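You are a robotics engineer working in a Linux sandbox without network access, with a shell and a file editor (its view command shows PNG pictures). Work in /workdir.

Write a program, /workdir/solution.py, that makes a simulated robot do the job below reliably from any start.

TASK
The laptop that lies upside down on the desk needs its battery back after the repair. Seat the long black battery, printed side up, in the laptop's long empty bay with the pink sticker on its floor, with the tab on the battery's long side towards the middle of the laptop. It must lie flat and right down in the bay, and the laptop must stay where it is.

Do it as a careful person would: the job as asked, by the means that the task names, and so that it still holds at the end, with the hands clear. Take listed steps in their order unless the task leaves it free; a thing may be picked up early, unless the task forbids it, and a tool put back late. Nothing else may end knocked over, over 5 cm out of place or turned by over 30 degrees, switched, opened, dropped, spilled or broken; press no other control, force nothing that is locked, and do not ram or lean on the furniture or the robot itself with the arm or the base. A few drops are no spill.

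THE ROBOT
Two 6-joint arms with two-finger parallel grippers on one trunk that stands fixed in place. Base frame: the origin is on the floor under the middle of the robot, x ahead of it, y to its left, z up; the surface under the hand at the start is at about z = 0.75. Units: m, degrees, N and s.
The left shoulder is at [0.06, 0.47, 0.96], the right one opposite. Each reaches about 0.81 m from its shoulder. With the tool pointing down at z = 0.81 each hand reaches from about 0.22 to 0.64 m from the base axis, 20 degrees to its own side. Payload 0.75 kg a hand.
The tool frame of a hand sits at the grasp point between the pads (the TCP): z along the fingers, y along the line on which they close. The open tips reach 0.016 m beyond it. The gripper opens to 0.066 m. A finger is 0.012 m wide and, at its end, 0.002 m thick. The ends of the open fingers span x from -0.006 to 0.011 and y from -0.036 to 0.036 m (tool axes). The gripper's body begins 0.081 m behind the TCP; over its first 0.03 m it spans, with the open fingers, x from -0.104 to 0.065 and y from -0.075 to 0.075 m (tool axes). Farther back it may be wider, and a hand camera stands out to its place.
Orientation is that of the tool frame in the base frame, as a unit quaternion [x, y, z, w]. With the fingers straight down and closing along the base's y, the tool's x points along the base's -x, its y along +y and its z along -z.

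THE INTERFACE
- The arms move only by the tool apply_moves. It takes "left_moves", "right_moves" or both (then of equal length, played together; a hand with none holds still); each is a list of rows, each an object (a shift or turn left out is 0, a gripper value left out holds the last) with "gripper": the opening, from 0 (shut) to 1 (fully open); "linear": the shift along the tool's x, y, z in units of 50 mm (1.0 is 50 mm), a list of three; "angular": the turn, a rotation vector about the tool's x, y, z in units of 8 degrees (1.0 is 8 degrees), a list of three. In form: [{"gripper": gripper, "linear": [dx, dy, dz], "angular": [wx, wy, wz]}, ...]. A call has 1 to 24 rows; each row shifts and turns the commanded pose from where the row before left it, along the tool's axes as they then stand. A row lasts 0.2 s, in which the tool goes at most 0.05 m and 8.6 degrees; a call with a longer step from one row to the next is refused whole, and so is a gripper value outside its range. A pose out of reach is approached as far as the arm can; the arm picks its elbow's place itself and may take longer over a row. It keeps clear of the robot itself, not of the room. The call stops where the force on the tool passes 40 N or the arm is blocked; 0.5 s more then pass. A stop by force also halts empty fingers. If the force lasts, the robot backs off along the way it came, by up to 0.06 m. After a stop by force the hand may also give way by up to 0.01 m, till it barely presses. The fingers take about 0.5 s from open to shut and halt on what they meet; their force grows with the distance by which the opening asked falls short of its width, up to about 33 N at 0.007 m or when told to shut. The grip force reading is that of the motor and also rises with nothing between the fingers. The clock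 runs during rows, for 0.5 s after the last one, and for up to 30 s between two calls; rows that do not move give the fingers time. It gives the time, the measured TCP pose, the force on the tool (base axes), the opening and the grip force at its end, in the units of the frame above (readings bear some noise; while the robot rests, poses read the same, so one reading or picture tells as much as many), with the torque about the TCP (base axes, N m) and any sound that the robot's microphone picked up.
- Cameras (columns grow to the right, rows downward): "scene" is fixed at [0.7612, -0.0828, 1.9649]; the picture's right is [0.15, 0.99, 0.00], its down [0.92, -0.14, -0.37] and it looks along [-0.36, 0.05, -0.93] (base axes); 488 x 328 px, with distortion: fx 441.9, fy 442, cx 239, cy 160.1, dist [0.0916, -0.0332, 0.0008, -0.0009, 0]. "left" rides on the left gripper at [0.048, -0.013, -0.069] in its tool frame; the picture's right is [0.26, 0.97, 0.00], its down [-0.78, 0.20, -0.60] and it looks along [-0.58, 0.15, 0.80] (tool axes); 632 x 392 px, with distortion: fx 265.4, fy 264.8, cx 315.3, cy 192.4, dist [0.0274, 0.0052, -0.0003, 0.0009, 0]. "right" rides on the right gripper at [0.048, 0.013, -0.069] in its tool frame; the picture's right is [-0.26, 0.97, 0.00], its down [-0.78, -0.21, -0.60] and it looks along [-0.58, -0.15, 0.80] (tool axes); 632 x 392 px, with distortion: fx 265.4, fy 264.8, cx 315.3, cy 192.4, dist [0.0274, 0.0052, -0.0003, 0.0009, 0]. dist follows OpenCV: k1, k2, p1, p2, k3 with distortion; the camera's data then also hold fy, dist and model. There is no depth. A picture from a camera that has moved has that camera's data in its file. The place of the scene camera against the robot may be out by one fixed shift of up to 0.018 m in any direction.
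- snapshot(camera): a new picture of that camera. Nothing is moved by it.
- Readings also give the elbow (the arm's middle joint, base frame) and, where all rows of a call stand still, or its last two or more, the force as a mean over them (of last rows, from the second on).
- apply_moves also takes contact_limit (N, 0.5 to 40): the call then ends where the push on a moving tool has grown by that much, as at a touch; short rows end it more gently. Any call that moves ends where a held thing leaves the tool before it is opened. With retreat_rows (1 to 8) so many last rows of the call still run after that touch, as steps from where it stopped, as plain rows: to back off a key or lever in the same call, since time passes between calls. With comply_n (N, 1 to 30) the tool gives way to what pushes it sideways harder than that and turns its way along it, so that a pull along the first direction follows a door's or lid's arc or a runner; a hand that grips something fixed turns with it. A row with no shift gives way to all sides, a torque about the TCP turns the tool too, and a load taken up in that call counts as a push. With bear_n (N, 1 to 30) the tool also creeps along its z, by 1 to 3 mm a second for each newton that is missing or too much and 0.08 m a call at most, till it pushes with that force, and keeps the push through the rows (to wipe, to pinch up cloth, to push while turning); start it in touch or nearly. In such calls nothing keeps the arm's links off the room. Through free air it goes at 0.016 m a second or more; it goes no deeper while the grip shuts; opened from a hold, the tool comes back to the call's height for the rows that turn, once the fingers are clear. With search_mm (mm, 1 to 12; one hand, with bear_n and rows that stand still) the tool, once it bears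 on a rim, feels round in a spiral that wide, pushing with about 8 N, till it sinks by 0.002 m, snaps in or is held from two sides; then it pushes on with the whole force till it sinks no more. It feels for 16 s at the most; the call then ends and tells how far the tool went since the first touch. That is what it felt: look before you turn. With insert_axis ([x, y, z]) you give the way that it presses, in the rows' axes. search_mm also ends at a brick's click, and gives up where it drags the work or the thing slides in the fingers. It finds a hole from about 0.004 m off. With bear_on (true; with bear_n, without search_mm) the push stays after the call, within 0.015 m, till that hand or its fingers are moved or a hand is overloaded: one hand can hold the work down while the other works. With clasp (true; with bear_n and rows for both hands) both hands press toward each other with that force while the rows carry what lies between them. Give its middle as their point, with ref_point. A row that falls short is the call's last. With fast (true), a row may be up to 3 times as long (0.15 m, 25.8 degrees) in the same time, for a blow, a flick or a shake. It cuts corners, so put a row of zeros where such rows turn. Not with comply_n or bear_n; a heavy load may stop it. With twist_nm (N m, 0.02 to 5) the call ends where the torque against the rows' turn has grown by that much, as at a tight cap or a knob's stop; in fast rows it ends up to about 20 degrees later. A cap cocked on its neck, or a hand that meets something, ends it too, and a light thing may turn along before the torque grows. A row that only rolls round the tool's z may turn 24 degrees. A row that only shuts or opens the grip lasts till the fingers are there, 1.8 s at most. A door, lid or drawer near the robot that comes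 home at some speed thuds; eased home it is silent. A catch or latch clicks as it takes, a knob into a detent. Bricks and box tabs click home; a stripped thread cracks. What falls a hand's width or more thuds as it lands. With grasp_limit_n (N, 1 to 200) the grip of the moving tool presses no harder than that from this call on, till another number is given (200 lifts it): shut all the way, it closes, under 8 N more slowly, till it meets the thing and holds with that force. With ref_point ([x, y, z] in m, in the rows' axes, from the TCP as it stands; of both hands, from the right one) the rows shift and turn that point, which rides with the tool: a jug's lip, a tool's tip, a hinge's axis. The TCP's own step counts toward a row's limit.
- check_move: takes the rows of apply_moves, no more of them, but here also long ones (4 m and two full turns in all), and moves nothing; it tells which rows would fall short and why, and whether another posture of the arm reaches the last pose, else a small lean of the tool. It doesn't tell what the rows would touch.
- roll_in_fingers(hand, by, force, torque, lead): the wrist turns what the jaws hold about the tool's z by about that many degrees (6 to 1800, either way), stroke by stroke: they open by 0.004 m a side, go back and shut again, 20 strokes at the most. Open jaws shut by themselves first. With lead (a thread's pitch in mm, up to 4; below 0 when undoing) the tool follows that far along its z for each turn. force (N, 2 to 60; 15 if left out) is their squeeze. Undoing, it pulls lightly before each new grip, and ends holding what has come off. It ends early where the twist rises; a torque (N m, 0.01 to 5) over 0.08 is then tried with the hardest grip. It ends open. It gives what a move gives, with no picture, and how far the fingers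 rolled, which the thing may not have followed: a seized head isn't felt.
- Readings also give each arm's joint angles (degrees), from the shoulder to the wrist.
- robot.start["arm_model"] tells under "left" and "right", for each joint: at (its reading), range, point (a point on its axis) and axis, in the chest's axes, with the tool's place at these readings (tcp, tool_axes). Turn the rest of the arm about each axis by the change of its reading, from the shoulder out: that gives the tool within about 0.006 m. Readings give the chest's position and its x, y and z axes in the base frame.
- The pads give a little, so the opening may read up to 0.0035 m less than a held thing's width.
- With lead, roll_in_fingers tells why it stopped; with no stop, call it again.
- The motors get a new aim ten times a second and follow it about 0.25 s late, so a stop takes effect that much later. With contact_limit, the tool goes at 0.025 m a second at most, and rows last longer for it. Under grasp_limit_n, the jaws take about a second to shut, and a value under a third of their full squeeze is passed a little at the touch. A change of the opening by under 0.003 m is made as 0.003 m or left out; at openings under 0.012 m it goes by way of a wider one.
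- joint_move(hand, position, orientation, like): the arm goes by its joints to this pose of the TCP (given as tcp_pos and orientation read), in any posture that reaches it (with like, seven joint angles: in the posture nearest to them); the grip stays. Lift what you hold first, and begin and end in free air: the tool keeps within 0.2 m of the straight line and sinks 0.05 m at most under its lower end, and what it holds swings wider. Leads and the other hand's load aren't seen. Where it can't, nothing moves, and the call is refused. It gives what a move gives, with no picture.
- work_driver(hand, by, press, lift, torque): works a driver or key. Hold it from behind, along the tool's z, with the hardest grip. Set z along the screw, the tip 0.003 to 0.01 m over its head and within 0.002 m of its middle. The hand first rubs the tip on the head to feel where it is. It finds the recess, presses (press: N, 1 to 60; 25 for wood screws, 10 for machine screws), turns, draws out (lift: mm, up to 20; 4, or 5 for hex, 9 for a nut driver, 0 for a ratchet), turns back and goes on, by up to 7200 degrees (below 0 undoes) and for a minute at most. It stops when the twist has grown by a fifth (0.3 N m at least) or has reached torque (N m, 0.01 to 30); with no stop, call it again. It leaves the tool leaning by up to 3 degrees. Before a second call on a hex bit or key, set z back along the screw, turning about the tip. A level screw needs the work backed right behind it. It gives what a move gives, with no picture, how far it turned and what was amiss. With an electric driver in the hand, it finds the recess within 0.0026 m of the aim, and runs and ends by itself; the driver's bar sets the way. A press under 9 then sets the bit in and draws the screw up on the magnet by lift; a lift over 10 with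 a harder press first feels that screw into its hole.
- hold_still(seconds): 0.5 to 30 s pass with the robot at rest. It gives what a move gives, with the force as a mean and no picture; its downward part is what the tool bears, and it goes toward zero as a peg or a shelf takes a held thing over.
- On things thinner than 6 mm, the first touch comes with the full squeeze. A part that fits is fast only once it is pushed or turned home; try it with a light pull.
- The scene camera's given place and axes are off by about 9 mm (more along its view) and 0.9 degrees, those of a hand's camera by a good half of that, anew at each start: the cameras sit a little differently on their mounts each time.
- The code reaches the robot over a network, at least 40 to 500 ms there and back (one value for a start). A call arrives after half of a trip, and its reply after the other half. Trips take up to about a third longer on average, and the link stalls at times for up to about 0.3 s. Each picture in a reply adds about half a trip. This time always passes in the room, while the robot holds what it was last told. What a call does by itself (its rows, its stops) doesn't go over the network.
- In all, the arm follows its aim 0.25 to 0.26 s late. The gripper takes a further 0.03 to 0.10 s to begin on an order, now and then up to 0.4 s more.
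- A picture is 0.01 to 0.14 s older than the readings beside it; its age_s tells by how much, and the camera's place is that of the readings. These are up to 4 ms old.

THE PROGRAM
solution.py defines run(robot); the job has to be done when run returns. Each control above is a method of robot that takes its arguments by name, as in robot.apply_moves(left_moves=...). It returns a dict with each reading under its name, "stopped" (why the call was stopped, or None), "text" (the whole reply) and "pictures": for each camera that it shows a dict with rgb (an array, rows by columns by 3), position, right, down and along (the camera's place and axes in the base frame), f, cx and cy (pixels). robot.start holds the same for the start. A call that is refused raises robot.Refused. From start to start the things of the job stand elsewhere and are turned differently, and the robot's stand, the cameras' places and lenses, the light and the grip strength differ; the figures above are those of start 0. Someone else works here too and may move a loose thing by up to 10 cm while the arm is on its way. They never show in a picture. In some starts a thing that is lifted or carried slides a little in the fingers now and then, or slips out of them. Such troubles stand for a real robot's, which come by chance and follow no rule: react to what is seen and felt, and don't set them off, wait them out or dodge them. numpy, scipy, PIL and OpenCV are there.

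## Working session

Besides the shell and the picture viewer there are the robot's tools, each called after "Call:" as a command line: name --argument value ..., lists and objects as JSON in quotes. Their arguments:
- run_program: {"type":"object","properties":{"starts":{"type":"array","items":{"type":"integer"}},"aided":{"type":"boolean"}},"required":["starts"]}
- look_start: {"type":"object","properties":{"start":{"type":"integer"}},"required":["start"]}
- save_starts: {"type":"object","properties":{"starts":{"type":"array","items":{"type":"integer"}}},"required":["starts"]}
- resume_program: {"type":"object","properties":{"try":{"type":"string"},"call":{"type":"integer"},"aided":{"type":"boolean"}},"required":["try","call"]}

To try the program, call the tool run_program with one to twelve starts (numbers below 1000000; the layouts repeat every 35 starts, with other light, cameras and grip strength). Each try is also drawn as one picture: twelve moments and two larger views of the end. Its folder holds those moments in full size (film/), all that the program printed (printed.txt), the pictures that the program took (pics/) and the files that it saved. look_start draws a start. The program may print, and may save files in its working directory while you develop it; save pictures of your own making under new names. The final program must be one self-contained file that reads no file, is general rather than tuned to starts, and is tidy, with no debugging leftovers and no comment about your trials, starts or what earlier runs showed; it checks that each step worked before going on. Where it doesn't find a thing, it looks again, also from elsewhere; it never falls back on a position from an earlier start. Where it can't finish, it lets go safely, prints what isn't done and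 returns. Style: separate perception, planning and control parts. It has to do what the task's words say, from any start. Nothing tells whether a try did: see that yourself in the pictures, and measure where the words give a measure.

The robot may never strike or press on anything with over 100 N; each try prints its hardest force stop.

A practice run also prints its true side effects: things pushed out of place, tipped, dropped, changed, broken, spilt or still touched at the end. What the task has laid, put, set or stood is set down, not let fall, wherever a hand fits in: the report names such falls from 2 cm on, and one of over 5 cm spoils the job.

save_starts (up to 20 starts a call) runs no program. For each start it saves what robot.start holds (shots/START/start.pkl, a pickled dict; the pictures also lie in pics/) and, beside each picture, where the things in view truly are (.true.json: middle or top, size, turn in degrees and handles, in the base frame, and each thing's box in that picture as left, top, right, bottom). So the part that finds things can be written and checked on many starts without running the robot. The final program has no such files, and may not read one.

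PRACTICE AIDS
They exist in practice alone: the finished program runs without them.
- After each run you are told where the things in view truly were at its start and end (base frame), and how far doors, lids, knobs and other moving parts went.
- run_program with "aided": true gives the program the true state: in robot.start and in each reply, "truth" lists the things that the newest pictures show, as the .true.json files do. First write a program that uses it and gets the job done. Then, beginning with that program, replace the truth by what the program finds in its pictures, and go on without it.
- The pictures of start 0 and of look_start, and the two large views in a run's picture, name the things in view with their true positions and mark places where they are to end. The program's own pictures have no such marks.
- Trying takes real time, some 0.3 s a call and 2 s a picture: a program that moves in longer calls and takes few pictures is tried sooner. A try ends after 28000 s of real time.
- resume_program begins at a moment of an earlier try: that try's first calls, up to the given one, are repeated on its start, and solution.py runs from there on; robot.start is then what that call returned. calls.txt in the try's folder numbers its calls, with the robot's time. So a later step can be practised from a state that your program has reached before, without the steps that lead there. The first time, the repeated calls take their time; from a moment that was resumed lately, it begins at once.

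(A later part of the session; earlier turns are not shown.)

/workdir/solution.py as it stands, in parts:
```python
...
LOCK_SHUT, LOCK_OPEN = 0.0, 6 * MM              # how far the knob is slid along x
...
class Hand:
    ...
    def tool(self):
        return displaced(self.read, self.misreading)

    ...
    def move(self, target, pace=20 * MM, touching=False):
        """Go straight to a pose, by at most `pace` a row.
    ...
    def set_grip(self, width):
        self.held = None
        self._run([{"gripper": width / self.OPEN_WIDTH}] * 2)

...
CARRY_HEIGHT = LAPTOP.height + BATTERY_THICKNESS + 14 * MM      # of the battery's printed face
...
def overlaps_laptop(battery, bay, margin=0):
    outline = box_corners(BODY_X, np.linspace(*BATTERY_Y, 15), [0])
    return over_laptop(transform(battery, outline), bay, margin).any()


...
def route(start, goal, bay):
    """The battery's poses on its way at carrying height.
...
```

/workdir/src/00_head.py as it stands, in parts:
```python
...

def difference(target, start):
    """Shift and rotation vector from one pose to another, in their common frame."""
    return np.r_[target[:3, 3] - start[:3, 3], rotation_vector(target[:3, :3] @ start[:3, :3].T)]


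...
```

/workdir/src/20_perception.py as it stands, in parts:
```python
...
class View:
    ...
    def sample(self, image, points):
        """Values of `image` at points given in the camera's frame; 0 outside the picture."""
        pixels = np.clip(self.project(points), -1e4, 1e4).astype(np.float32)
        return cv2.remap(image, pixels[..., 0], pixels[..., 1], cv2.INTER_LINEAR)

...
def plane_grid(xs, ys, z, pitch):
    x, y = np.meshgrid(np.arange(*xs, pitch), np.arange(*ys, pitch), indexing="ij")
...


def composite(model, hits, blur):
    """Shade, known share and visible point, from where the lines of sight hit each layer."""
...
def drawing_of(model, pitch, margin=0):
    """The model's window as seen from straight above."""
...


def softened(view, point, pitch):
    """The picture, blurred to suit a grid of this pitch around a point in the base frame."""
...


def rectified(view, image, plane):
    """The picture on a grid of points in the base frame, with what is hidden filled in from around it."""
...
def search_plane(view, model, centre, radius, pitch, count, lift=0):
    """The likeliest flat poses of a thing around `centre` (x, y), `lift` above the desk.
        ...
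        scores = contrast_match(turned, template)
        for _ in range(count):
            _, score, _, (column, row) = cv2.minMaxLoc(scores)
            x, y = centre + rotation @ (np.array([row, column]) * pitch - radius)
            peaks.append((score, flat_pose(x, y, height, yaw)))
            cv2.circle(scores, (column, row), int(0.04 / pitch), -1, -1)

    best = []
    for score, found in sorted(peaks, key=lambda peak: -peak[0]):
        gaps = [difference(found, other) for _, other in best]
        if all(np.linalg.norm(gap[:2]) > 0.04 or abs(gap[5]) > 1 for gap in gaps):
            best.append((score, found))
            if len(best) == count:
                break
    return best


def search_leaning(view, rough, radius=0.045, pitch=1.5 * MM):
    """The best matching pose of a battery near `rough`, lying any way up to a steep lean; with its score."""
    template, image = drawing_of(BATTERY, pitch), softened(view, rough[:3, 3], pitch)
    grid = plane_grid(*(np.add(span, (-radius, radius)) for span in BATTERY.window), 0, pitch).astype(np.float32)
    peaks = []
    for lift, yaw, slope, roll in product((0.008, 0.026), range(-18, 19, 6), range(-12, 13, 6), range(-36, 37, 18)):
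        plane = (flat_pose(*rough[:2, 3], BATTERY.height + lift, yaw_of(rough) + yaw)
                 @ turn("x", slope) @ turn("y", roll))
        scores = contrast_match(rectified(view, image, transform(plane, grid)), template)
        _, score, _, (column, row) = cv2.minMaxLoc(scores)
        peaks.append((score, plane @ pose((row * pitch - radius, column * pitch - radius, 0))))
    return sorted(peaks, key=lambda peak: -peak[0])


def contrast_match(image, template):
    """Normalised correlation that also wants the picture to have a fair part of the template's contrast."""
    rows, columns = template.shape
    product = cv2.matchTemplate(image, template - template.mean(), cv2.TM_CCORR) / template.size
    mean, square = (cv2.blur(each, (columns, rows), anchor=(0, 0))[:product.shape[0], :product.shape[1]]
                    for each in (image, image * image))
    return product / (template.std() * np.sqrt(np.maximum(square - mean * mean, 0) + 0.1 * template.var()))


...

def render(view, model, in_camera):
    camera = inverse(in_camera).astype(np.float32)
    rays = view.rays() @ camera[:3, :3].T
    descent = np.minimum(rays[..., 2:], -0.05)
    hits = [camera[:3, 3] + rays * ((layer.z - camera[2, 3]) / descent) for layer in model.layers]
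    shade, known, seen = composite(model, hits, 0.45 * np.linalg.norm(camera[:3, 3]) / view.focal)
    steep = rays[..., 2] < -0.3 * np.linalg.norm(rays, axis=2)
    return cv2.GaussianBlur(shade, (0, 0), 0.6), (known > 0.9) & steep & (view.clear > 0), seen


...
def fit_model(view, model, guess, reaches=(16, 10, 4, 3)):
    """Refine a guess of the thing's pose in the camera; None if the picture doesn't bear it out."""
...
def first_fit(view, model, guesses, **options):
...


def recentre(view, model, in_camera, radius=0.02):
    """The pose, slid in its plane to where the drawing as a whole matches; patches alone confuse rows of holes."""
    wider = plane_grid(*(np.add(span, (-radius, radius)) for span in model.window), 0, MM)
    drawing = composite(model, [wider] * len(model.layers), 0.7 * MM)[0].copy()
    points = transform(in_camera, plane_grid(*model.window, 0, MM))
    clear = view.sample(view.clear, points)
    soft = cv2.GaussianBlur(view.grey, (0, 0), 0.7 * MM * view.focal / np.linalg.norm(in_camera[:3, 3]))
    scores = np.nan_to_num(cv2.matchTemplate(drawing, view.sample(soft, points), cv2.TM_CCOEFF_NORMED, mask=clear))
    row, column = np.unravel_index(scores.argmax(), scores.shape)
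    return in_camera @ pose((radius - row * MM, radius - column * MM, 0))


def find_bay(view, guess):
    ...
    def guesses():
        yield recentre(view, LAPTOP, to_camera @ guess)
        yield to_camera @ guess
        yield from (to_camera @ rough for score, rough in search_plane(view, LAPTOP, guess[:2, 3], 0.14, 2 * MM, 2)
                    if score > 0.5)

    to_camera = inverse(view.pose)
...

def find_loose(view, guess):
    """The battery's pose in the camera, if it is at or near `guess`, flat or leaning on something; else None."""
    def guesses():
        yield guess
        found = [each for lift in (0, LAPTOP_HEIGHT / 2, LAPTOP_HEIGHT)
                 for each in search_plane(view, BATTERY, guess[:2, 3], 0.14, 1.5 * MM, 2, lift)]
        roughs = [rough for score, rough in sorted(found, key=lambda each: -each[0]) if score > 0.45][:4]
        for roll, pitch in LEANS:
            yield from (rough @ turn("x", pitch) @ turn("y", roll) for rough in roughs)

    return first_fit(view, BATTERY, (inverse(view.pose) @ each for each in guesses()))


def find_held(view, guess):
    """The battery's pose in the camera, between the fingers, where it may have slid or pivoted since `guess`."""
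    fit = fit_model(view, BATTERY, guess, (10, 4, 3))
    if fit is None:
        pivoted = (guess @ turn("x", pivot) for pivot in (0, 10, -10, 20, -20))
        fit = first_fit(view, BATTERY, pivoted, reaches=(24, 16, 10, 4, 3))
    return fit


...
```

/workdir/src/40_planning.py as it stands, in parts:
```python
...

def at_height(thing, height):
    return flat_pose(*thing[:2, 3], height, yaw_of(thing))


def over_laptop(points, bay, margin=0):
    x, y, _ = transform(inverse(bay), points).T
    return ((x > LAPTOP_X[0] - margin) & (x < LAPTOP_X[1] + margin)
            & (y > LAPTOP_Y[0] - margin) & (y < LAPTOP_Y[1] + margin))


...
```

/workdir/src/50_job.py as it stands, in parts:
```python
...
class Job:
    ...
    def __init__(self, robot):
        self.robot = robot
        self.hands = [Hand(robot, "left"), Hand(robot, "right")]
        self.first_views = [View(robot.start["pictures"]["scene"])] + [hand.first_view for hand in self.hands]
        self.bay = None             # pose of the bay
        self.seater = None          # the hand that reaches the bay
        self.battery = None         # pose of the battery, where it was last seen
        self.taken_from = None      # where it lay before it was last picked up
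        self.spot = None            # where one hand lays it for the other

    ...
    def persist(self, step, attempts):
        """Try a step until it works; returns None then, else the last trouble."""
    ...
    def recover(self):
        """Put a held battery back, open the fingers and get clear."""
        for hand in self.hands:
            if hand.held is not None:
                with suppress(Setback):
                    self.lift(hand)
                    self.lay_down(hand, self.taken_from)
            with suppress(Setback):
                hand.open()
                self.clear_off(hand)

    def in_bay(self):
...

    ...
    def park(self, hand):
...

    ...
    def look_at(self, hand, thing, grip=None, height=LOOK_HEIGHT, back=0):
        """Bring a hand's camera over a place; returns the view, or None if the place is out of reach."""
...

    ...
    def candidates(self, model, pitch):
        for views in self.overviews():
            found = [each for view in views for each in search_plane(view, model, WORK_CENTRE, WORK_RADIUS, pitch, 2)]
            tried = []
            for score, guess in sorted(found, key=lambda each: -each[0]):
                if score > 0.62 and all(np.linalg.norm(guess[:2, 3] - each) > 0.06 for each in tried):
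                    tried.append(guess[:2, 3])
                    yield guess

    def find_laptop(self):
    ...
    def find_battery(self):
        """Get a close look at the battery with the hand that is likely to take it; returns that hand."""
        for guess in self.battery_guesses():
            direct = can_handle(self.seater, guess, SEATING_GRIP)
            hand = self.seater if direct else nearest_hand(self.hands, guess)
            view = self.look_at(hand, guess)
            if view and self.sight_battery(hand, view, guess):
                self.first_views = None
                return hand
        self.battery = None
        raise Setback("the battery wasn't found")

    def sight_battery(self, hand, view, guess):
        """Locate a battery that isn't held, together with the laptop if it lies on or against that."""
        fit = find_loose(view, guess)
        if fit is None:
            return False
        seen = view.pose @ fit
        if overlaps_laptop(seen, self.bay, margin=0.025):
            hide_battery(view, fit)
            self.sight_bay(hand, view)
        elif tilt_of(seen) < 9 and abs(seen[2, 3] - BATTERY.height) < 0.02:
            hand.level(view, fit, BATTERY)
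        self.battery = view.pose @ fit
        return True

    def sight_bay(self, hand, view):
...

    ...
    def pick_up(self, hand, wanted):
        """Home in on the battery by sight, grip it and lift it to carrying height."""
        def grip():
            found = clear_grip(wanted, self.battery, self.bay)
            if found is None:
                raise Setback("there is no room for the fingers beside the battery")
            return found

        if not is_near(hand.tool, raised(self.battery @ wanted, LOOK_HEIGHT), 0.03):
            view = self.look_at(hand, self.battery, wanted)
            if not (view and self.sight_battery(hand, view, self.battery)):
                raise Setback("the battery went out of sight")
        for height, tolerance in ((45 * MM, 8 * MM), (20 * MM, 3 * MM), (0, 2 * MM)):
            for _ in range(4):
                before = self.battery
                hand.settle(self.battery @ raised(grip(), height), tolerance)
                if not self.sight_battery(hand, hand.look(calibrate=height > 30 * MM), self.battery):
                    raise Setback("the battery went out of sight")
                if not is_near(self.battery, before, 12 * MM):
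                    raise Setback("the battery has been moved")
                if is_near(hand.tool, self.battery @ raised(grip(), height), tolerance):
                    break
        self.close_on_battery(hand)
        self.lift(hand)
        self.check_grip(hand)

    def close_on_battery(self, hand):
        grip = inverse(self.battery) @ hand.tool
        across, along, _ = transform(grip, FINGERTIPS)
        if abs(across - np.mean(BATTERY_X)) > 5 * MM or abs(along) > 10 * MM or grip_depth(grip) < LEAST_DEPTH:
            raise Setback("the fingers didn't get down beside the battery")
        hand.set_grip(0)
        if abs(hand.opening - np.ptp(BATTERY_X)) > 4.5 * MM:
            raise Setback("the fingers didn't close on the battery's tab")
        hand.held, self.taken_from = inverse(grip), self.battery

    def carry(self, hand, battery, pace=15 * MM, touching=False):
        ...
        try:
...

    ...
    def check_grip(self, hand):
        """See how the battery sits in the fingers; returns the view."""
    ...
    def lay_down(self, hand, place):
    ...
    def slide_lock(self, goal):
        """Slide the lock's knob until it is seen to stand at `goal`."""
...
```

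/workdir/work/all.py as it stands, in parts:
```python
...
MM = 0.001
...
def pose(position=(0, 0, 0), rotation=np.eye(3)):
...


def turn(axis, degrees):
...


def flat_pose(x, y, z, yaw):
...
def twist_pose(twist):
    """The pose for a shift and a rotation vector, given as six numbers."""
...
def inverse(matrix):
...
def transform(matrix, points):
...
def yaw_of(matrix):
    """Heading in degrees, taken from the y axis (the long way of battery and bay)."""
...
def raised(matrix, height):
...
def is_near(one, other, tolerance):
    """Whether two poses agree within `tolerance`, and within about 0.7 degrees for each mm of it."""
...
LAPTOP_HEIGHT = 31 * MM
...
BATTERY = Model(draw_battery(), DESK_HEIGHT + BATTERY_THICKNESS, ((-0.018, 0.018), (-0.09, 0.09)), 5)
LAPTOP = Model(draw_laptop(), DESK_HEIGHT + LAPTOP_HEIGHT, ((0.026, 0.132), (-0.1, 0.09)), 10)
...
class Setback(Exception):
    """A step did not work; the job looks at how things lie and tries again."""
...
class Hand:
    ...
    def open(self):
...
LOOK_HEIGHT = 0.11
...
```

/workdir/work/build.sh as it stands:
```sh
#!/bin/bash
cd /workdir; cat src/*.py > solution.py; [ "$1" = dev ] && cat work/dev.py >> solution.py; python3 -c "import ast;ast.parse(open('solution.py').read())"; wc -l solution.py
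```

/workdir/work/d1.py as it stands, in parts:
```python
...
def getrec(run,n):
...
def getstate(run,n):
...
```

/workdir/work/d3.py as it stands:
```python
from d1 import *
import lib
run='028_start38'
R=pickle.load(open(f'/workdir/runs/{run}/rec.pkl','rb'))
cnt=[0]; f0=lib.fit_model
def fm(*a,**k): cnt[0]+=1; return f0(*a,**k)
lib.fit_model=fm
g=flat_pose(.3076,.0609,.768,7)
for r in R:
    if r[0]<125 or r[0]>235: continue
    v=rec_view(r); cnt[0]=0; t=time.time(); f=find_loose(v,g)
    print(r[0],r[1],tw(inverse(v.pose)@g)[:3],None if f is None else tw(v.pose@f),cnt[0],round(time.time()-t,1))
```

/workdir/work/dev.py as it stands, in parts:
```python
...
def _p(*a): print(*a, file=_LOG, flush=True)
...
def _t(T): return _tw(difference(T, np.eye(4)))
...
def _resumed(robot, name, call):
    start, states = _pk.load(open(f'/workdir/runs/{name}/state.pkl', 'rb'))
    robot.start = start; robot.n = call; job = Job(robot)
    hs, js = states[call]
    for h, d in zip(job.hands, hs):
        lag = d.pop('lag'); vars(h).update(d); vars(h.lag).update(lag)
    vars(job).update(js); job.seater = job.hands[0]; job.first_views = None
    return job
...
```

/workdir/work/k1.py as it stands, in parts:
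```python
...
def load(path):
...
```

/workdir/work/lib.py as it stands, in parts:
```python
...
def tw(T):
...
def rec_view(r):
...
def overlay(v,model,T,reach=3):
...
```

View /workdir/work/tmp.png

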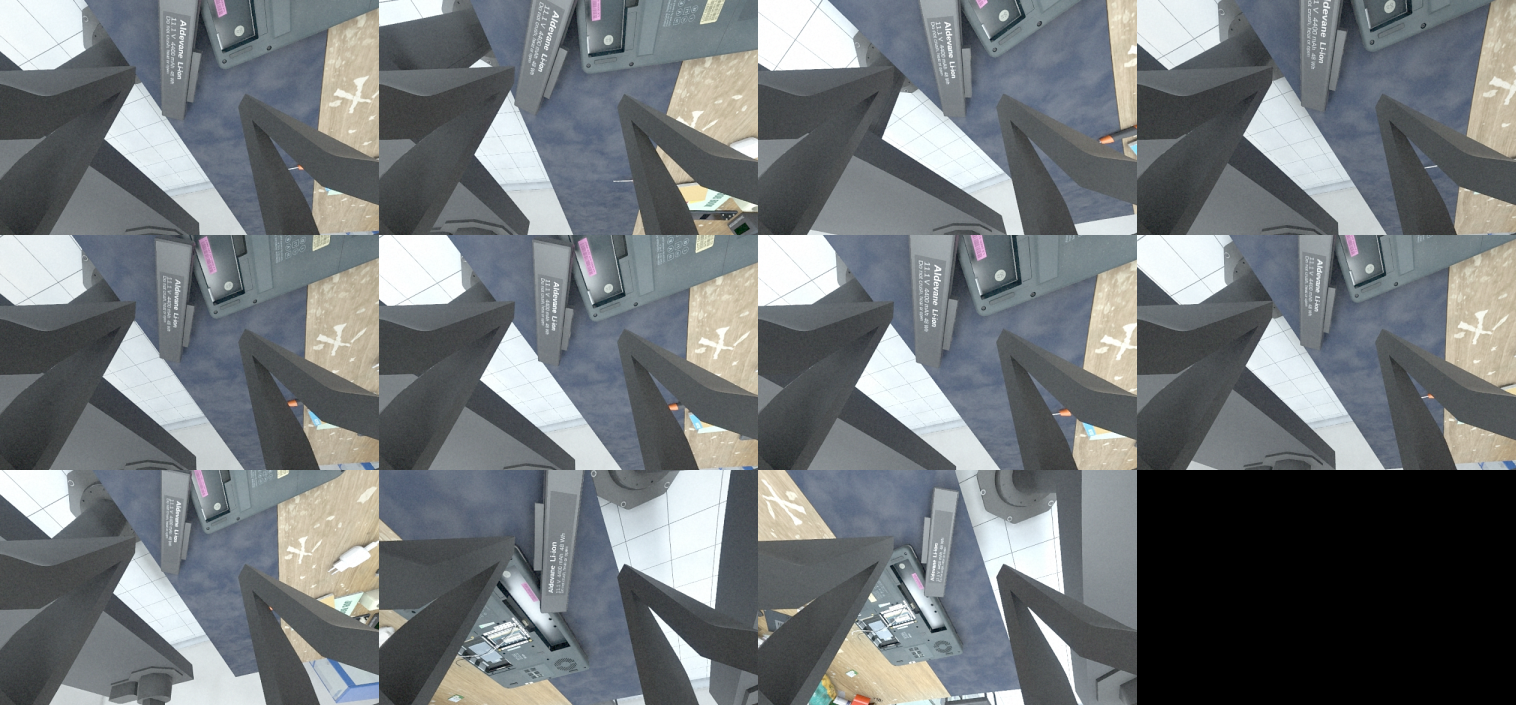

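```bash
cd /workdir; python3 - <<'E'
p='src/20_perception.py'; s=open(p).read()
old=s[s.index('def search_leaning('):s.index('def contrast_match(')]
new='''def search_leaning(view, rough, radius=0.045, pitch=1.5 * MM):
    """Likely poses of a battery near `rough` that may lean on something, as (score, pose) pairs."""
    template, image = drawing_of(BATTERY, pitch), softened(view, rough[:3, 3], pitch)
    grid = plane_grid(*(np.add(span, (-radius, radius)) for span in BATTERY.window), 0, pitch).astype(np.float32)
    for lift, yaw, slope, roll in product((0, 0.016, 0.032), range(-18, 19, 6), range(-12, 13, 6), range(-36, 37, 18)):
        plane = (flat_pose(*rough[:2, 3], BATTERY.height + lift, yaw_of(rough) + yaw)
                 @ turn("x", slope) @ turn("y", roll))
        scores = contrast_match(rectified(view, image, transform(plane, grid)), template)
        _, score, _, (column, row) = cv2.minMaxLoc(scores)
        yield score, plane @ pose((row * pitch - radius, column * pitch - radius, 0))


def best_first(found, least_score):
    return [each for score, each in sorted(found, key=lambda pair: -pair[0]) if score > least_score]


'''
s=s.replace(old,new)
old=s[s.index('LEANS = '):s.index('def render(')]
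s=s.replace(old,'')
old=s[s.index('        found = [each for lift in (0, LAPTOP_HEIGHT / 2'):s.index('    return first_fit(view, BATTERY, (inverse(view.pose) @ each')]
new='''        roughs = [rough for lift in (0, LAPTOP_HEIGHT)
                  for _, rough in search_plane(view, BATTERY, guess[:2, 3], 0.14, 1.5 * MM, 2, lift)]
        yield from best_first((each for rough in [guess] + roughs for each in search_leaning(view, rough)), 0.4)[:6]

'''
s=s.replace(old,new)
s=s.replace('''        yield from (to_camera @ rough for score, rough in search_plane(view, LAPTOP, guess[:2, 3], 0.14, 2 * MM, 2)
                    if score > 0.5)
''','''        for rough in best_first(search_plane(view, LAPTOP, guess[:2, 3], 0.14, 2 * MM, 2), 0.5):
            yield to_camera @ rough
''')
s=s.replace('''    wider = plane_grid(*(np.add(span, (-radius, radius)) for span in model.window), 0, MM)
    drawing = composite(model, [wider] * len(model.layers), 0.7 * MM)[0].copy()
    points = transform(in_camera, plane_grid(*model.window, 0, MM))
    clear = view.sample(view.clear, points)
    soft = cv2.GaussianBlur(view.grey, (0, 0), 0.7 * MM * view.focal / np.linalg.norm(in_camera[:3, 3]))
    scores = np.nan_to_num(cv2.matchTemplate(drawing, view.sample(soft, points), cv2.TM_CCOEFF_NORMED, mask=clear))
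''','''    points = transform(in_camera, plane_grid(*model.window, 0, MM))
    seen = view.sample(softened(view, (view.pose @ in_camera)[:3, 3], 1.4 * MM), points)
    scores = np.nan_to_num(cv2.matchTemplate(drawing_of(model, MM, radius), seen, cv2.TM_CCOEFF_NORMED,
                                             mask=view.sample(view.clear, points)))
''')
s=s.replace('''    for score, found in sorted(peaks, key=lambda peak: -peak[0]):''','''    for score, found in sorted(peaks, key=lambda pair: -pair[0]):''')
open(p,'w').write(s)

p='src/50_job.py'; s=open(p).read()
s=s.replace('''            for score, guess in sorted(found, key=lambda each: -each[0]):
                if score > 0.62 and all(''','''            for guess in best_first(found, 0.62):
                if all(''')
s=s.replace('''            view = self.look_at(hand, guess)
            if view and self.sight_battery(hand, view, guess):
                self.first_views = None
                return hand
''','''            for height, back in ((LOOK_HEIGHT, 0.045), (0.19, 0.08)):
                view = self.look_at(hand, guess, height=height, back=back)
                if view and self.sight_battery(hand, view, guess):
                    self.first_views = None
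                    return hand
''')
s=s.replace('''        if not is_near(hand.tool, raised(self.battery @ wanted, LOOK_HEIGHT), 0.03):
            view = self.look_at(hand, self.battery, wanted)
            if not (view and self.sight_battery(hand, view, self.battery)):
                raise Setback("the battery went out of sight")
''','''        view = self.look_at(hand, self.battery, wanted, height=0.09, back=0.02)
        if not (view and self.sight_battery(hand, view, self.battery)):
            raise Setback("the battery went out of sight")
''')
open(p,'w').write(s)
E
grep -n "def candidates" -A12 src/50_job.py; cd work; cat > d5.py <<'E'
from d1 import *
run='031_start37'
R=pickle.load(open(f'/workdir/runs/{run}/rec.pkl','rb'))
hs,js=getstate('030_start37',66); g=js['battery']
for r in R:
    v=rec_view(r); t=time.time(); f=find_loose(v,g); t=time.time()-t
    print(r[0],r[1],round(t,1),None if f is None else tw(v.pose@f))
E
python3 d5.py; python3 d3.py
```

```text
115:    def candidates(self, model, pitch):
116-        for views in self.overviews():
117-            found = [each for view in views for each in search_plane(view, model, WORK_CENTRE, WORK_RADIUS, pitch, 2)]
118-            tried = []
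119-            for guess in best_first(found, 0.62):
120-                if all(np.linalg.norm(guess[:2, 3] - each) > 0.06 for each in tried):
121-                    tried.append(guess[:2, 3])
122-                    yield guess
123-
124-    def find_laptop(self):
125-        for guess in self.candidates(LAPTOP, 4 * MM):
126-            hand = nearest_hand(self.hands, guess)
127-            view = self.look_at(hand, guess @ pose((0.025, 0.03, 0)))
67 left 3.8 [391.21  35.82 773.16   6.   -13.45 -30.06]
69 left 3.9 [391.33  36.38 774.08   6.11 -15.05 -30.3 ]
71 left 4.1 [391.4   36.71 774.09   6.31 -15.12 -30.3 ]
73 left 4.2 [390.96  36.56 775.53   6.11 -15.19 -30.39]
75 left 4.0 [391.28  36.01 771.91   5.53 -15.25 -30.2 ]
77 left 4.0 [391.29  35.95 772.72   6.1  -14.81 -30.18]
79 left 3.8 [390.76  35.02 773.8    6.27 -14.62 -30.26]
81 left 3.7 [391.47  36.93 771.96   5.8  -10.78 -29.86]
83 left 3.5 [393.36  39.88 773.54   6.76 -15.86 -30.52]
86 left 0.2 [390.68  37.68 780.38   7.69 -11.9  -30.05]
88 left 0.2 [389.8   40.45 791.22   4.98  -2.86 -30.29]
125 left [-50.43 -82.33 231.8 ] [311.78  61.91 773.54   1.91 -32.5    7.03] 2 3.8
127 left [ -4.84 -74.15 178.69] [306.49  63.36 763.05   1.52 -31.66   7.24] 2 3.9
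129 left [ -4.6  -33.99 123.78] [308.56  63.04 764.25   0.91 -31.76   7.68] 2 4.2
132 left [ -2.02 -66.29 176.36] [307.61  62.   764.6    0.65 -31.72   7.53] 2 4.1
136 left [ -3.98 -62.85 180.39] [307.7   62.27 764.92   0.9  -31.78   7.4 ] 2 4.1
138 left [-100.12 -143.49  243.96] [316.74  59.54 759.48  -4.72   0.79   6.6 ] 1 0.2
140 left [-10.15 -65.22 174.92] [307.5   61.65 764.94   0.75 -31.81   7.45] 2 4.2
143 right [ 218.51 -165.28  215.06] None 7 3.8
146 left [ -69.81 -255.7   150.63] None 7 4.3
149 right [ 185.25 -278.84  125.33] None 7 3.9
152 left [-156.23 -100.35  262.83] [314.93  55.   770.52   1.72 -32.63   6.16] 2 3.8
154 left [ -7.61 -76.61 171.68] [306.68  61.52 764.9    0.75 -31.68   7.4 ] 3 4.1
157 right [ -92.88 -317.68  100.23] None 7 3.9
160 left [  98.16 -214.5   180.05] None 7 4.0
163 right [222.05 -23.97 319.89] None 7 3.5
167 left [ -2.1  -58.59 181.23] [307.83  62.29 764.83   0.72 -31.89   7.46] 2 4.0
169 left [131.51  66.14 275.66] None 7 3.7
172 left [-108.96 -136.42  234.22] [315.42  61.33 765.68   1.1  -33.21   7.27] 2 3.8
174 left [-14.02 -71.22 175.95] [307.52  61.18 764.72   0.81 -31.89   7.4 ] 3 4.0
177 right [ 223.97 -166.16  214.89] None 7 3.3
180 left [ -69.6  -255.9   150.22] None 7 3.4
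183 right [ 183.98 -279.7   127.22] None 7 3.3
186 left [-157.12 -100.94  259.64] [315.02  54.94 770.96   1.94 -32.57   6.1 ] 2 3.3
188 left [ -7.36 -77.71 170.41] [306.79  62.68 772.13 -11.98  31.81   3.84] 2 3.5
191 right [ -91.05 -318.86  101.66] None 7 3.5
194 left [  97.24 -214.63  178.69] None 7 3.5
197 right [220.52 -23.42 319.5 ] None 7 3.6
201 left [ -2.46 -58.49 180.76] [307.86  62.44 765.04   0.74 -31.67   7.5 ] 2 4.0
203 left [ -3.43 -31.11 126.36] [309.    64.61 763.49   2.   -32.11   7.38] 2 4.0
206 left [ -4.8  -63.63 177.07] [308.28  64.74 764.29   1.88 -32.06   7.21] 3 4.0
208 left [ -5.62 -31.83 125.53] [309.36  63.91 763.68   1.7  -32.38   7.46] 2 4.1
211 left [ -6.11 -65.25 177.84] [309.07  63.84 764.     1.36 -32.33   7.31] 2 3.8
215 left [ -3.89 -62.67 179.72] [309.01  64.2  763.87   1.71 -32.27   7.29] 2 3.9
217 left [ -5.32 -33.41 125.45] [309.66  64.9  763.98   2.46 -32.66   7.23] 2 4.3
220 left [ -6.3  -64.34 177.34] [309.53  65.52 764.13   2.42 -32.54   7.04] 2 4.0
224 left [ -2.64 -60.93 180.4 ] [309.25  65.38 763.67   2.34 -32.67   7.09] 3 4.5
226 left [131.24  66.85 278.27] None 7 3.9
229 left [-108.63 -138.39  236.12] [318.29  67.17 763.22   3.05 -33.73   6.86] 2 3.7
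231 left [-16.43 -66.32 178.4 ] [309.52  64.21 763.63   2.28 -32.55   7.06] 2 4.2
234 right [ 223.16 -168.06  214.03] None 7 3.8
```

```bash
cd /workdir; python3 - <<'E'
p='src/20_perception.py'; s=open(p).read()
old=s[s.index('def find_loose('):s.index('def find_held(')]
new='''def find_loose(view, guess):
    """The battery's pose in the camera, if it lies near `guess`, flat or leaning on something; else None."""
    def likeness(fit):
        seen, pitch = view.pose @ fit, 0.7 * MM
        face = rectified(view, softened(view, seen[:3, 3], pitch), transform(seen, plane_grid(*BATTERY.window, 0, pitch)))
        return contrast_match(face, drawing_of(BATTERY, pitch)).item()

    roughs = [rough for lift in (0, LAPTOP_HEIGHT)
              for _, rough in search_plane(view, BATTERY, guess[:2, 3], 0.14, 1.5 * MM, 2, lift)]
    guesses = best_first((each for rough in [guess] + roughs for each in search_leaning(view, rough)), 0.4)
    fits = (fit_model(view, BATTERY, inverse(view.pose) @ each) for each in [guess] + guesses[:6])
    return max((fit for fit in fits if fit is not None), key=likeness, default=None)


def track_loose(view, guess):
    """As find_loose(), but quick where the battery still lies at `guess`."""
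    fit = fit_model(view, BATTERY, inverse(view.pose) @ guess)
    return find_loose(view, guess) if fit is None else fit


'''
s=s.replace(old,new)
open(p,'w').write(s)
p='src/50_job.py'; s=open(p).read()
s=s.replace('''                if view and self.sight_battery(hand, view, guess):''','''                if view and self.sight_battery(hand, view, guess, find_loose):''')
s=s.replace('''    def sight_battery(self, hand, view, guess):''','''    def sight_battery(self, hand, view, guess, finder=track_loose):''')
s=s.replace('''        fit = find_loose(view, guess)
        if fit is None:
            return False''','''        fit = finder(view, guess)
        if fit is None:
            return False''')
open(p,'w').write(s)
E
cd work; python3 d5.py; python3 d3.py | grep -v None
```

```text
67 left 5.8 [391.33  35.99 773.58   5.83 -15.19 -30.17]
69 left 5.2 [391.25  36.29 773.76   6.19 -14.08 -30.25]
71 left 5.0 [391.29  36.53 773.59   5.93 -14.96 -30.24]
73 left 4.9 [390.85  36.4  774.93   5.87 -13.86 -30.26]
75 left 4.5 [391.53  36.35 772.7    6.01 -15.4  -30.28]
77 left 4.4 [391.42  36.12 773.08   6.32 -14.96 -30.24]
79 left 5.1 [390.71  34.96 773.67   6.16 -14.57 -30.24]
81 left 4.7 [391.92  37.53 773.52   5.99 -14.94 -30.25]
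83 left 4.6 [392.98  39.09 771.51   5.8  -15.42 -30.46]
86 left 4.7 [390.95  38.22 778.95   7.68 -15.34 -30.44]
88 left 4.4 [393.05  43.79 779.37   6.89 -18.64 -30.93]
125 left [-50.43 -82.33 231.8 ] [311.77  61.87 773.46   1.74 -32.5    7.1 ] 7 5.1
127 left [ -4.84 -74.15 178.69] [306.49  63.36 763.06   1.54 -31.66   7.24] 7 5.2
129 left [ -4.6  -33.99 123.78] [308.56  63.04 764.26   0.95 -31.76   7.68] 7 6.2
132 left [ -2.02 -66.29 176.36] [307.61  61.99 764.57   0.53 -31.72   7.55] 7 4.8
136 left [ -3.98 -62.85 180.39] [307.7   62.27 764.9    0.8  -31.79   7.42] 7 4.8
138 left [-100.12 -143.49  243.96] [314.91  61.19 767.06   1.5  -33.15   7.25] 7 4.4
140 left [-10.15 -65.22 174.92] [307.5   61.65 764.94   0.75 -31.81   7.45] 7 4.4
152 left [-156.23 -100.35  262.83] [314.93  55.   770.52   1.72 -32.63   6.16] 7 4.2
154 left [ -7.61 -76.61 171.68] [306.68  61.52 764.9    0.73 -31.67   7.4 ] 7 4.8
167 left [ -2.1  -58.59 181.23] [307.83  62.29 764.83   0.72 -31.89   7.46] 7 5.1
172 left [-108.96 -136.42  234.22] [315.42  61.33 765.7    1.11 -33.22   7.27] 7 4.7
174 left [-14.02 -71.22 175.95] [307.52  61.16 764.63   0.57 -31.92   7.45] 7 5.0
186 left [-157.12 -100.94  259.64] [314.22  53.27 768.21   0.4  -32.39   7.14] 7 4.6
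188 left [ -7.36 -77.71 170.41] [306.79  62.68 772.09 -12.11  31.75   3.81] 7 4.5
201 left [ -2.46 -58.49 180.76] [307.86  62.44 765.04   0.63 -31.67   7.52] 7 5.1
203 left [ -3.43 -31.11 126.36] [309.    64.61 763.5    2.02 -32.11   7.38] 7 5.8
206 left [ -4.8  -63.63 177.07] [308.28  64.73 764.26   1.76 -32.06   7.23] 7 5.1
208 left [ -5.62 -31.83 125.53] [309.36  63.91 763.68   1.7  -32.38   7.46] 7 6.0
211 left [ -6.11 -65.25 177.84] [309.07  63.85 764.02   1.48 -32.32   7.28] 7 5.0
215 left [ -3.89 -62.67 179.72] [309.01  64.19 763.85   1.59 -32.27   7.31] 7 5.0
217 left [ -5.32 -33.41 125.45] [309.66  64.89 763.97   2.43 -32.66   7.24] 7 5.5
220 left [ -6.3  -64.34 177.34] [309.53  65.49 764.04   2.09 -32.56   7.11] 7 5.0
224 left [ -2.64 -60.93 180.4 ] [309.26  65.37 763.63   2.2  -32.67   7.11] 7 5.1
229 left [-108.63 -138.39  236.12] [318.28  67.18 763.24   3.06 -33.73   6.85] 7 4.5
231 left [-16.43 -66.32 178.4 ] [309.52  64.21 763.62   2.27 -32.56   7.06] 7 4.7
```

```bash
cd /workdir; python3 - <<'E'
p='src/20_perception.py'; s=open(p).read()
old=s[s.index('def search_leaning('):s.index('def best_first(')]
new='''def search_leaning(view, roughs, roll, radius=0.045, pitch=1.5 * MM):
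    """Poses near the rough ones for a battery that is rolled so far and may have one end up, with their scores."""
    template, image = drawing_of(BATTERY, pitch), softened(view, roughs[0][:3, 3], pitch)
    grid = plane_grid(*(np.add(span, (-radius, radius)) for span in BATTERY.window), 0, pitch).astype(np.float32)
    for rough, lift, yaw, slope in product(roughs, (0, 0.016, 0.032), range(-18, 19, 6), range(-12, 13, 6)):
        plane = at_height(rough @ turn("z", yaw), BATTERY.height + lift) @ turn("x", slope) @ turn("y", roll)
        scores = contrast_match(rectified(view, image, transform(plane, grid)), template)
        _, score, _, (column, row) = cv2.minMaxLoc(scores)
        yield score, plane @ pose((row * pitch - radius, column * pitch - radius, 0))


'''
s=s.replace(old,new)
old=s[s.index('    roughs = [rough for lift in (0, LAPTOP_HEIGHT)'):s.index('    return max((fit for fit in fits')]
new='''    roughs = [guess] + [rough for lift in (0, LAPTOP_HEIGHT)
                        for _, rough in search_plane(view, BATTERY, guess[:2, 3], 0.14, 1.5 * MM, 2, lift)]
    guesses = [each for roll in range(-36, 37, 18) for each in best_first(search_leaning(view, roughs, roll), 0.4)[:2]]
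    fits = (fit_model(view, BATTERY, inverse(view.pose) @ each) for each in [guess] + guesses)
'''
s=s.replace(old,new)
open(p,'w').write(s)
p='src/40_planning.py'; s=open(p).read()
old=s[s.index('def at_height('):s.index('def over_laptop(')]
s=s.replace(old,''); open(p,'w').write(s)
p='src/00_head.py'; s=open(p).read()
s=s.replace('def difference(','''def at_height(matrix, height):
    """The pose, made level and put at this height."""
    return flat_pose(*matrix[:2, 3], height, yaw_of(matrix))


def difference(''')
open(p,'w').write(s)
E
cd work; python3 d5.py; python3 d3.py | grep -v None
```

```text
67 left 6.0 [391.33  35.99 773.58   5.83 -15.19 -30.17]
69 left 5.9 [391.25  36.29 773.76   6.19 -14.08 -30.25]
71 left 5.5 [391.29  36.53 773.59   5.93 -14.96 -30.24]
73 left 5.4 [390.85  36.4  774.93   5.87 -13.86 -30.26]
75 left 5.1 [391.28  36.01 771.91   5.53 -15.25 -30.2 ]
77 left 5.2 [391.42  36.12 773.08   6.32 -14.96 -30.24]
79 left 5.7 [390.8   35.08 773.94   6.4  -14.67 -30.29]
81 left 5.2 [391.92  37.53 773.52   5.99 -14.94 -30.25]
83 left 4.9 [393.27  39.7  773.02   6.61 -15.71 -30.5 ]
86 left 5.4 [390.74  37.85 779.86   7.08 -15.37 -30.41]
88 left 4.9 [391.55  42.18 784.61   3.92 -18.32 -30.85]
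125 left [-50.43 -82.33 231.8 ] [311.76  61.85 773.41   1.78 -31.67   7.07] 11 5.6
127 left [ -4.84 -74.15 178.69] [306.52  63.31 762.78   1.14 -30.83   7.33] 11 5.7
129 left [ -4.6  -33.99 123.78] [308.56  63.04 764.26   0.95 -31.76   7.68] 11 6.6
132 left [ -2.02 -66.29 176.36] [307.63  61.96 764.41   0.23 -31.16   7.61] 11 5.5
136 left [ -3.98 -62.85 180.39] [307.7   62.27 764.9    0.8  -31.79   7.42] 11 5.5
138 left [-100.12 -143.49  243.96] [315.    61.05 766.67   0.95 -33.1    7.3 ] 11 5.0
140 left [-10.15 -65.22 174.92] [307.51  61.63 764.87   0.67 -31.35   7.47] 11 5.6
152 left [-156.23 -100.35  262.83] [314.93  55.   770.52   1.72 -32.63   6.16] 11 5.0
154 left [ -7.61 -76.61 171.68] [306.69  61.49 764.7    0.41 -31.01   7.44] 11 5.3
167 left [ -2.1  -58.59 181.23] [307.84  62.27 764.76   0.38 -31.38   7.52] 11 5.7
172 left [-108.96 -136.42  234.22] [315.42  61.33 765.68   1.1  -33.21   7.27] 11 5.1
174 left [-14.02 -71.22 175.95] [307.53  61.1  764.34   0.19 -31.27   7.54] 11 5.5
186 left [-157.12 -100.94  259.64] [314.22  53.27 768.21   0.4  -32.39   7.14] 11 5.1
188 left [ -7.36 -77.71 170.41] [306.79  62.68 772.09 -12.11  31.75   3.81] 11 4.6
201 left [ -2.46 -58.49 180.76] [307.87  62.42 764.97   0.43 -31.2    7.54] 11 5.8
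203 left [ -3.43 -31.11 126.36] [309.    64.61 763.49   2.   -32.11   7.38] 11 6.8
206 left [ -4.8  -63.63 177.07] [308.28  64.74 764.29   1.88 -32.06   7.21] 11 5.6
208 left [ -5.62 -31.83 125.53] [309.36  63.91 763.68   1.72 -32.24   7.45] 11 6.7
211 left [ -6.11 -65.25 177.84] [309.08  63.82 763.91   1.18 -31.83   7.34] 11 5.6
215 left [ -3.89 -62.67 179.72] [309.01  64.14 763.69   1.11 -31.69   7.38] 11 5.7
217 left [ -5.32 -33.41 125.45] [309.66  64.89 763.96   2.45 -32.49   7.23] 11 6.7
220 left [ -6.3  -64.34 177.34] [309.53  65.5  764.08   2.21 -32.57   7.08] 11 5.6
224 left [ -2.64 -60.93 180.4 ] [309.25  65.38 763.67   2.32 -32.67   7.09] 11 5.7
229 left [-108.63 -138.39  236.12] [318.29  67.17 763.22   3.05 -33.73   6.86] 11 5.2
231 left [-16.43 -66.32 178.4 ] [309.52  64.21 763.63   2.28 -32.55   7.06] 11 5.6
```

```bash
cd /workdir/work; cat > d6.py <<'E'
from d1 import *
import lib
g=flat_pose(.3076,.0609,.768,7)
v=rec_view(getrec('028_start38',188))
roughs=[g]+[rough for lift in (0, LAPTOP_HEIGHT) for _, rough in search_plane(v, BATTERY, g[:2, 3], 0.14, 1.5 * MM, 2, lift)]
for roll in range(-36,37,18):
    for s,T in sorted(search_leaning(v,roughs,roll),key=lambda e:-e[0])[:3]:
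        f=fit_model(v,BATTERY,inverse(v.pose)@T); print(roll,round(s,2),tw(T),None if f is None else tw(v.pose@f))
T=twist_pose(np.r_[.3068,.0615,.7649,np.radians([.75,-31.7,7.4])])
f=fit_model(v,BATTERY,inverse(v.pose)@T); print(None if f is None else tw(v.pose@f))
cv2.imwrite('tmp.png',overlay(v,BATTERY,f if f is not None else inverse(v.pose)@T)[...,::-1])
E
python3 d6.py
```

```text
-36 0.56 [ 312.69  107.92  754.61  -52.87   12.13 -157.77] None
-36 0.56 [ 312.41  109.52  755.82  -52.84    3.85 -160.11] None
-36 0.55 [ 311.02  110.41  772.09  -52.87   12.13 -157.77] None
-18 0.52 [ 313.97  108.39  760.69  -27.74   15.11 -165.31] None
-18 0.52 [ 314.92  109.42  767.69  -27.75   15.74 -167.25] None
-18 0.52 [ 314.71  110.88  768.    -27.37    6.98 -168.82] None
0 0.51 [ 315.12  107.97  767.38   -1.26   17.98 -171.1 ] None
0 0.51 [ 314.71  110.88  768.     -0.63    9.   -171.77] None
0 0.51 [305.93  62.17 767.69 -11.99  -0.73   6.97] None
18 0.54 [306.91  61.72 767.55 -13.13  17.07   6.02] None
18 0.54 [305.99  62.28 768.14 -12.98  17.18   5.03] None
18 0.53 [306.9   61.76 767.54  -7.19  17.54   6.98] None
36 0.57 [307.42  62.36 767.69 -13.77  35.09   2.98] [306.79  62.68 772.13 -11.98  31.81   3.84]
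36 0.55 [307.93  61.59 766.28 -14.08  34.97   3.94] [306.79  62.68 772.09 -12.11  31.75   3.81]
36 0.55 [307.42  62.38 767.84  -7.99  35.55   4.88] [306.82  62.51 772.16  -9.79  32.04   4.47]
[306.73  61.79 764.76   0.6  -31.43   7.45]
```

View /workdir/work/tmp.png

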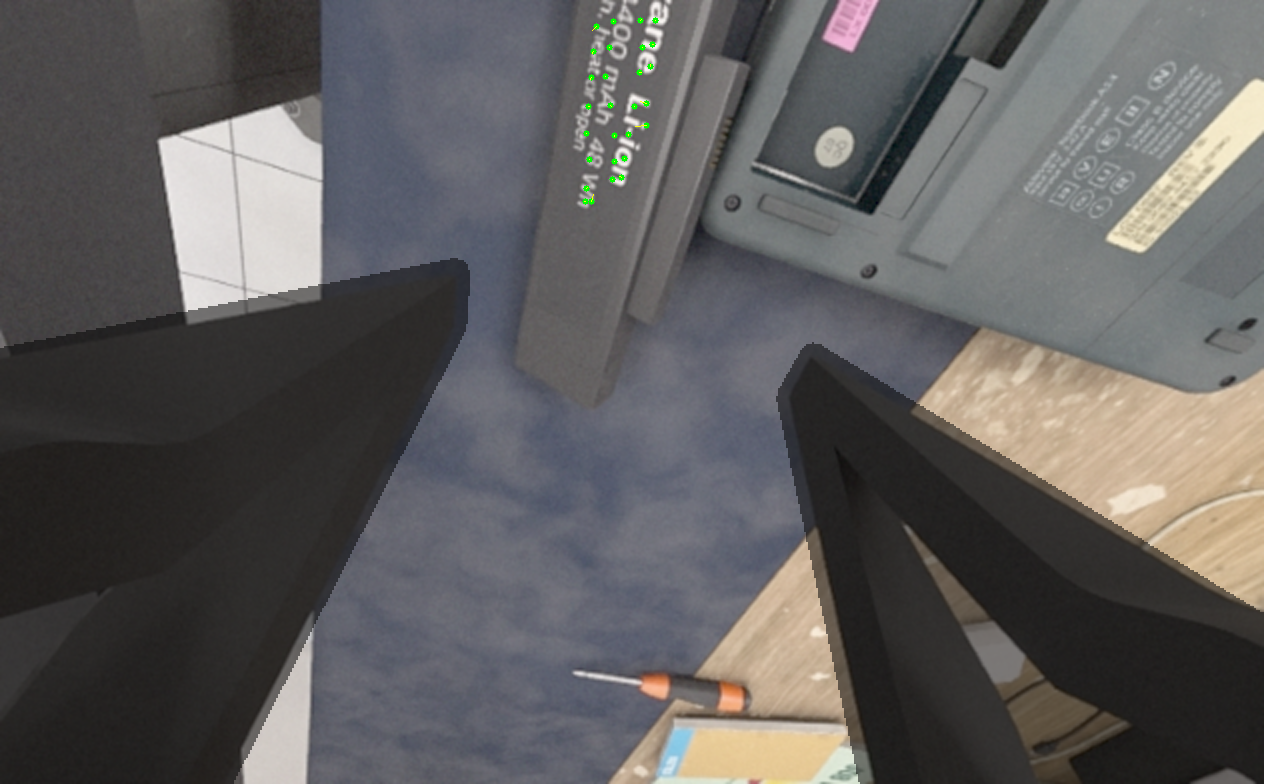

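```bash
cd /workdir; python3 - <<'E'
p='src/20_perception.py'; s=open(p).read()
old=s[s.index('def search_leaning('):s.index('def best_first(')]
new='''def search_leaning(view, rough, roll, radius=0.045, pitch=1.5 * MM):
    """The best score and pose near `rough` for a battery that is rolled so far and may have one end up."""
    template, image = drawing_of(BATTERY, pitch), softened(view, rough[:3, 3], pitch)
    grid = plane_grid(*(np.add(span, (-radius, radius)) for span in BATTERY.window), 0, pitch).astype(np.float32)
    peaks = []
    for lift, yaw, slope in product((0, 0.016, 0.032), range(-18, 19, 6), range(-12, 13, 6)):
        plane = at_height(rough @ turn("z", yaw), BATTERY.height + lift) @ turn("x", slope) @ turn("y", roll)
        scores = contrast_match(rectified(view, image, transform(plane, grid)), template)
        _, score, _, (column, row) = cv2.minMaxLoc(scores)
        peaks.append((score, plane @ pose((row * pitch - radius, column * pitch - radius, 0))))
    return max(peaks, key=lambda pair: pair[0])


'''
s=s.replace(old,new)
old=s[s.index('    guesses = [each for roll in range(-36'):s.index('    return max((fit for fit in fits')]
new='''    guesses = best_first((search_leaning(view, *each) for each in product(roughs, range(-36, 37, 18))), 0.4)
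    fits = (fit_model(view, BATTERY, inverse(view.pose) @ each) for each in [guess] + guesses[:15])
'''
s=s.replace(old,new)
open(p,'w').write(s)
E
cd work; python3 d5.py; python3 d3.py | grep -v None | cut -c1-120
```

```text
67 left 6.6 [391.32  35.98 773.54   5.79 -15.21 -30.17]
69 left 5.5 [391.25  36.29 773.76   6.19 -14.08 -30.25]
71 left 6.1 [391.29  36.53 773.59   5.93 -14.96 -30.24]
73 left 5.6 [390.85  36.4  774.93   5.87 -13.86 -30.26]
75 left 6.3 [391.28  36.01 771.91   5.53 -15.25 -30.2 ]
77 left 5.5 [391.4   36.1  773.04   6.28 -14.98 -30.23]
79 left 6.0 [390.75  35.01 773.78   6.25 -14.62 -30.26]
81 left 6.1 [391.92  37.53 773.52   5.99 -14.94 -30.25]
83 left 5.7 [392.93  38.98 771.22   5.6  -15.55 -30.47]
86 left 6.3 [390.92  38.17 779.06   7.57 -15.46 -30.45]
88 left 5.7 [393.05  43.79 779.37   6.89 -18.64 -30.93]
125 left [-50.43 -82.33 231.8 ] [311.76  61.85 773.41   1.78 -31.68   7.07] 16 6.9
127 left [ -4.84 -74.15 178.69] [306.49  63.36 763.05   1.52 -31.66   7.24] 16 6.7
129 left [ -4.6  -33.99 123.78] [308.56  63.04 764.25   0.91 -31.76   7.68] 16 8.6
132 left [ -2.02 -66.29 176.36] [307.63  61.96 764.41   0.23 -31.16   7.61] 16 6.9
136 left [ -3.98 -62.85 180.39] [307.7   62.27 764.92   0.9  -31.78   7.4 ] 16 6.8
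138 left [-100.12 -143.49  243.96] [315.    61.05 766.67   0.95 -33.1    7.3 ] 16 6.4
140 left [-10.15 -65.22 174.92] [307.51  61.63 764.87   0.67 -31.35   7.47] 16 6.9
152 left [-156.23 -100.35  262.83] [314.93  55.   770.52   1.72 -32.63   6.16] 16 6.2
154 left [ -7.61 -76.61 171.68] [306.69  61.47 764.56   0.11 -30.89   7.5 ] 16 6.3
167 left [ -2.1  -58.59 181.23] [307.84  62.27 764.76   0.53 -31.4    7.49] 16 7.2
172 left [-108.96 -136.42  234.22] [315.42  61.33 765.68   1.1  -33.21   7.27] 16 6.2
174 left [-14.02 -71.22 175.95] [307.53  61.1  764.34   0.19 -31.27   7.54] 16 6.4
186 left [-157.12 -100.94  259.64] [314.22  53.27 768.21   0.4  -32.39   7.14] 16 6.1
188 left [ -7.36 -77.71 170.41] [306.73  61.8  764.8    0.66 -31.57   7.45] 16 5.7
201 left [ -2.46 -58.49 180.76] [307.87  62.42 764.97   0.45 -31.2    7.54] 16 7.2
203 left [ -3.43 -31.11 126.36] [309.    64.61 763.49   2.   -32.11   7.38] 16 6.8
206 left [ -4.8  -63.63 177.07] [308.28  64.74 764.29   1.87 -32.06   7.21] 16 6.3
208 left [ -5.62 -31.83 125.53] [309.36  63.91 763.68   1.72 -32.24   7.45] 16 7.2
211 left [ -6.11 -65.25 177.84] [309.07  63.85 764.02   1.48 -32.32   7.28] 16 6.8
215 left [ -3.89 -62.67 179.72] [309.01  64.14 763.69   1.11 -31.69   7.38] 16 6.8
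217 left [ -5.32 -33.41 125.45] [309.66  64.89 763.96   2.45 -32.49   7.23] 16 6.7
220 left [ -6.3  -64.34 177.34] [309.53  65.5  764.08   2.21 -32.57   7.08] 16 7.0
224 left [ -2.64 -60.93 180.4 ] [309.25  65.38 763.67   2.32 -32.67   7.09] 16 7.2
229 left [-108.63 -138.39  236.12] [318.29  67.17 763.22   3.05 -33.73   6.86] 16 7.0
231 left [-16.43 -66.32 178.4 ] [309.52  64.21 763.63   2.28 -32.55   7.06] 16 7.3
```

```bash
cd /workdir; python3 - <<'E'
p='src/50_job.py'; s=open(p).read()
s=s.replace('''        self.taken_from = None      # where it lay before it was last picked up
''','''        self.taken_from = {}        # for each hand, a place from which it has picked the battery up
''')
s=s.replace('''self.lay_down(hand, self.taken_from)''','''self.lay_down(hand, self.taken_from[hand.side])''')
s=s.replace('''        hand.held, self.taken_from = inverse(grip), self.battery
''','''        hand.held = inverse(grip)
        if hand.side not in self.taken_from or not overlaps_laptop(self.battery, self.bay, margin=0.03):
            self.taken_from[hand.side] = self.battery
''')
open(p,'w').write(s)
p='work/dev.py'; s=open(p).read()
s=s.replace("vars(job).update(js); job.seater","vars(job).update(js); job.taken_from = job.taken_from if isinstance(job.taken_from, dict) else {'left': job.taken_from}; job.seater")
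open(p,'w').write(s)
E
cat > work/exp13.py <<'E'
# drop harness: the seating hand lets go on its way (as a slip would), then the job has to recover
import random as _rnd
def _harness(r, drops):
    job=Job(r); job.find_laptop(); job.slide_lock(LOCK_OPEN)
    todo=list(drops)
    ferry0=Job.ferry
    def ferry(s,hand,goal):
        if hand is s.seater and todo and over_laptop(goal[:3,3],s.bay,-0.015):
            d=todo.pop(0)
            if isinstance(d,float):
                W=route(s.battery,goal,s.bay)
                if len(W)<3:
                    W=route(s.spot,goal,s.bay)
                    s.carry(hand,W[1],pace=20*MM)
                else: s.carry(hand,W[0],pace=20*MM)
                T=pose(d*(W[1]-W[0])[:3,3])@W[0]
            elif d[0]=='lay':
                T=at_height(s.bay@flat_pose(d[1]*MM,d[2]*MM,0,d[3]),BATTERY.height)
                s.carry(hand,at_height(T,CARRY_HEIGHT)); s.carry(hand,at_height(T,CARRY_HEIGHT)); s.carry(hand,raised(T,8*MM)); s.carry(hand,raised(T,-3*MM),touching=True)
                _p('== LAY',d,_t(s.in_bay())); hand.set_grip(0.06); hand.move(raised(hand.tool,0.04)); s.battery=T; raise Setback('laid on purpose')
            else:
                ferry0(s,hand,goal); T=at_height(s.bay@flat_pose(d[0]*MM,d[1]*MM,0,d[2]),CARRY_HEIGHT)
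                s.carry(hand,T); s.sight_bay(hand,s.check_grip(hand)); s.battery=hand.tool@hand.held
                T=at_height(s.bay@flat_pose(d[0]*MM,d[1]*MM,0,d[2]),CARRY_HEIGHT)
            s.carry(hand,T); s.sight_bay(hand,s.check_grip(hand)); s.battery=hand.tool@hand.held if hand.held is not None else s.battery
            _p('== DROP',d,_t(s.in_bay())); hand.open(); raise Setback('dropped on purpose')
        ferry0(s,hand,goal)
    Job.ferry=ferry
    fb0=Job.find_battery
    def fb(s):
        h=fb0(s); _p('== LIES',_t(s.in_bay())); return h
    Job.find_battery=fb
    _p('RESULT',job.persist(job.seat_battery,len(drops)+6))
    _p('RESULT',job.persist(lambda: job.slide_lock(LOCK_SHUT),3)); job.park(job.seater)
E
cat > work/exp15.py <<'E'
def experiment(r):
    _rnd.seed(int(r.start['left_tcp_pos'][0]*1e4)); U=_rnd.uniform
    _harness(r,[('lay',-84,round(U(-60,20)),round(U(-2,2))),(round(U(-12,12)),round(U(-25,-8)),round(U(-4,4))),(round(U(-12,12)),round(U(5,15)),round(U(-4,4))),(round(U(-10,10)),round(U(-5,5)),round(U(8,20))*_rnd.choice((-1,1))),(round(U(6,14)),0,0)])
E
work/build.sh dev; cat work/exp13.py work/exp15.py >> solution.py
```

```text
1657 solution.py
```

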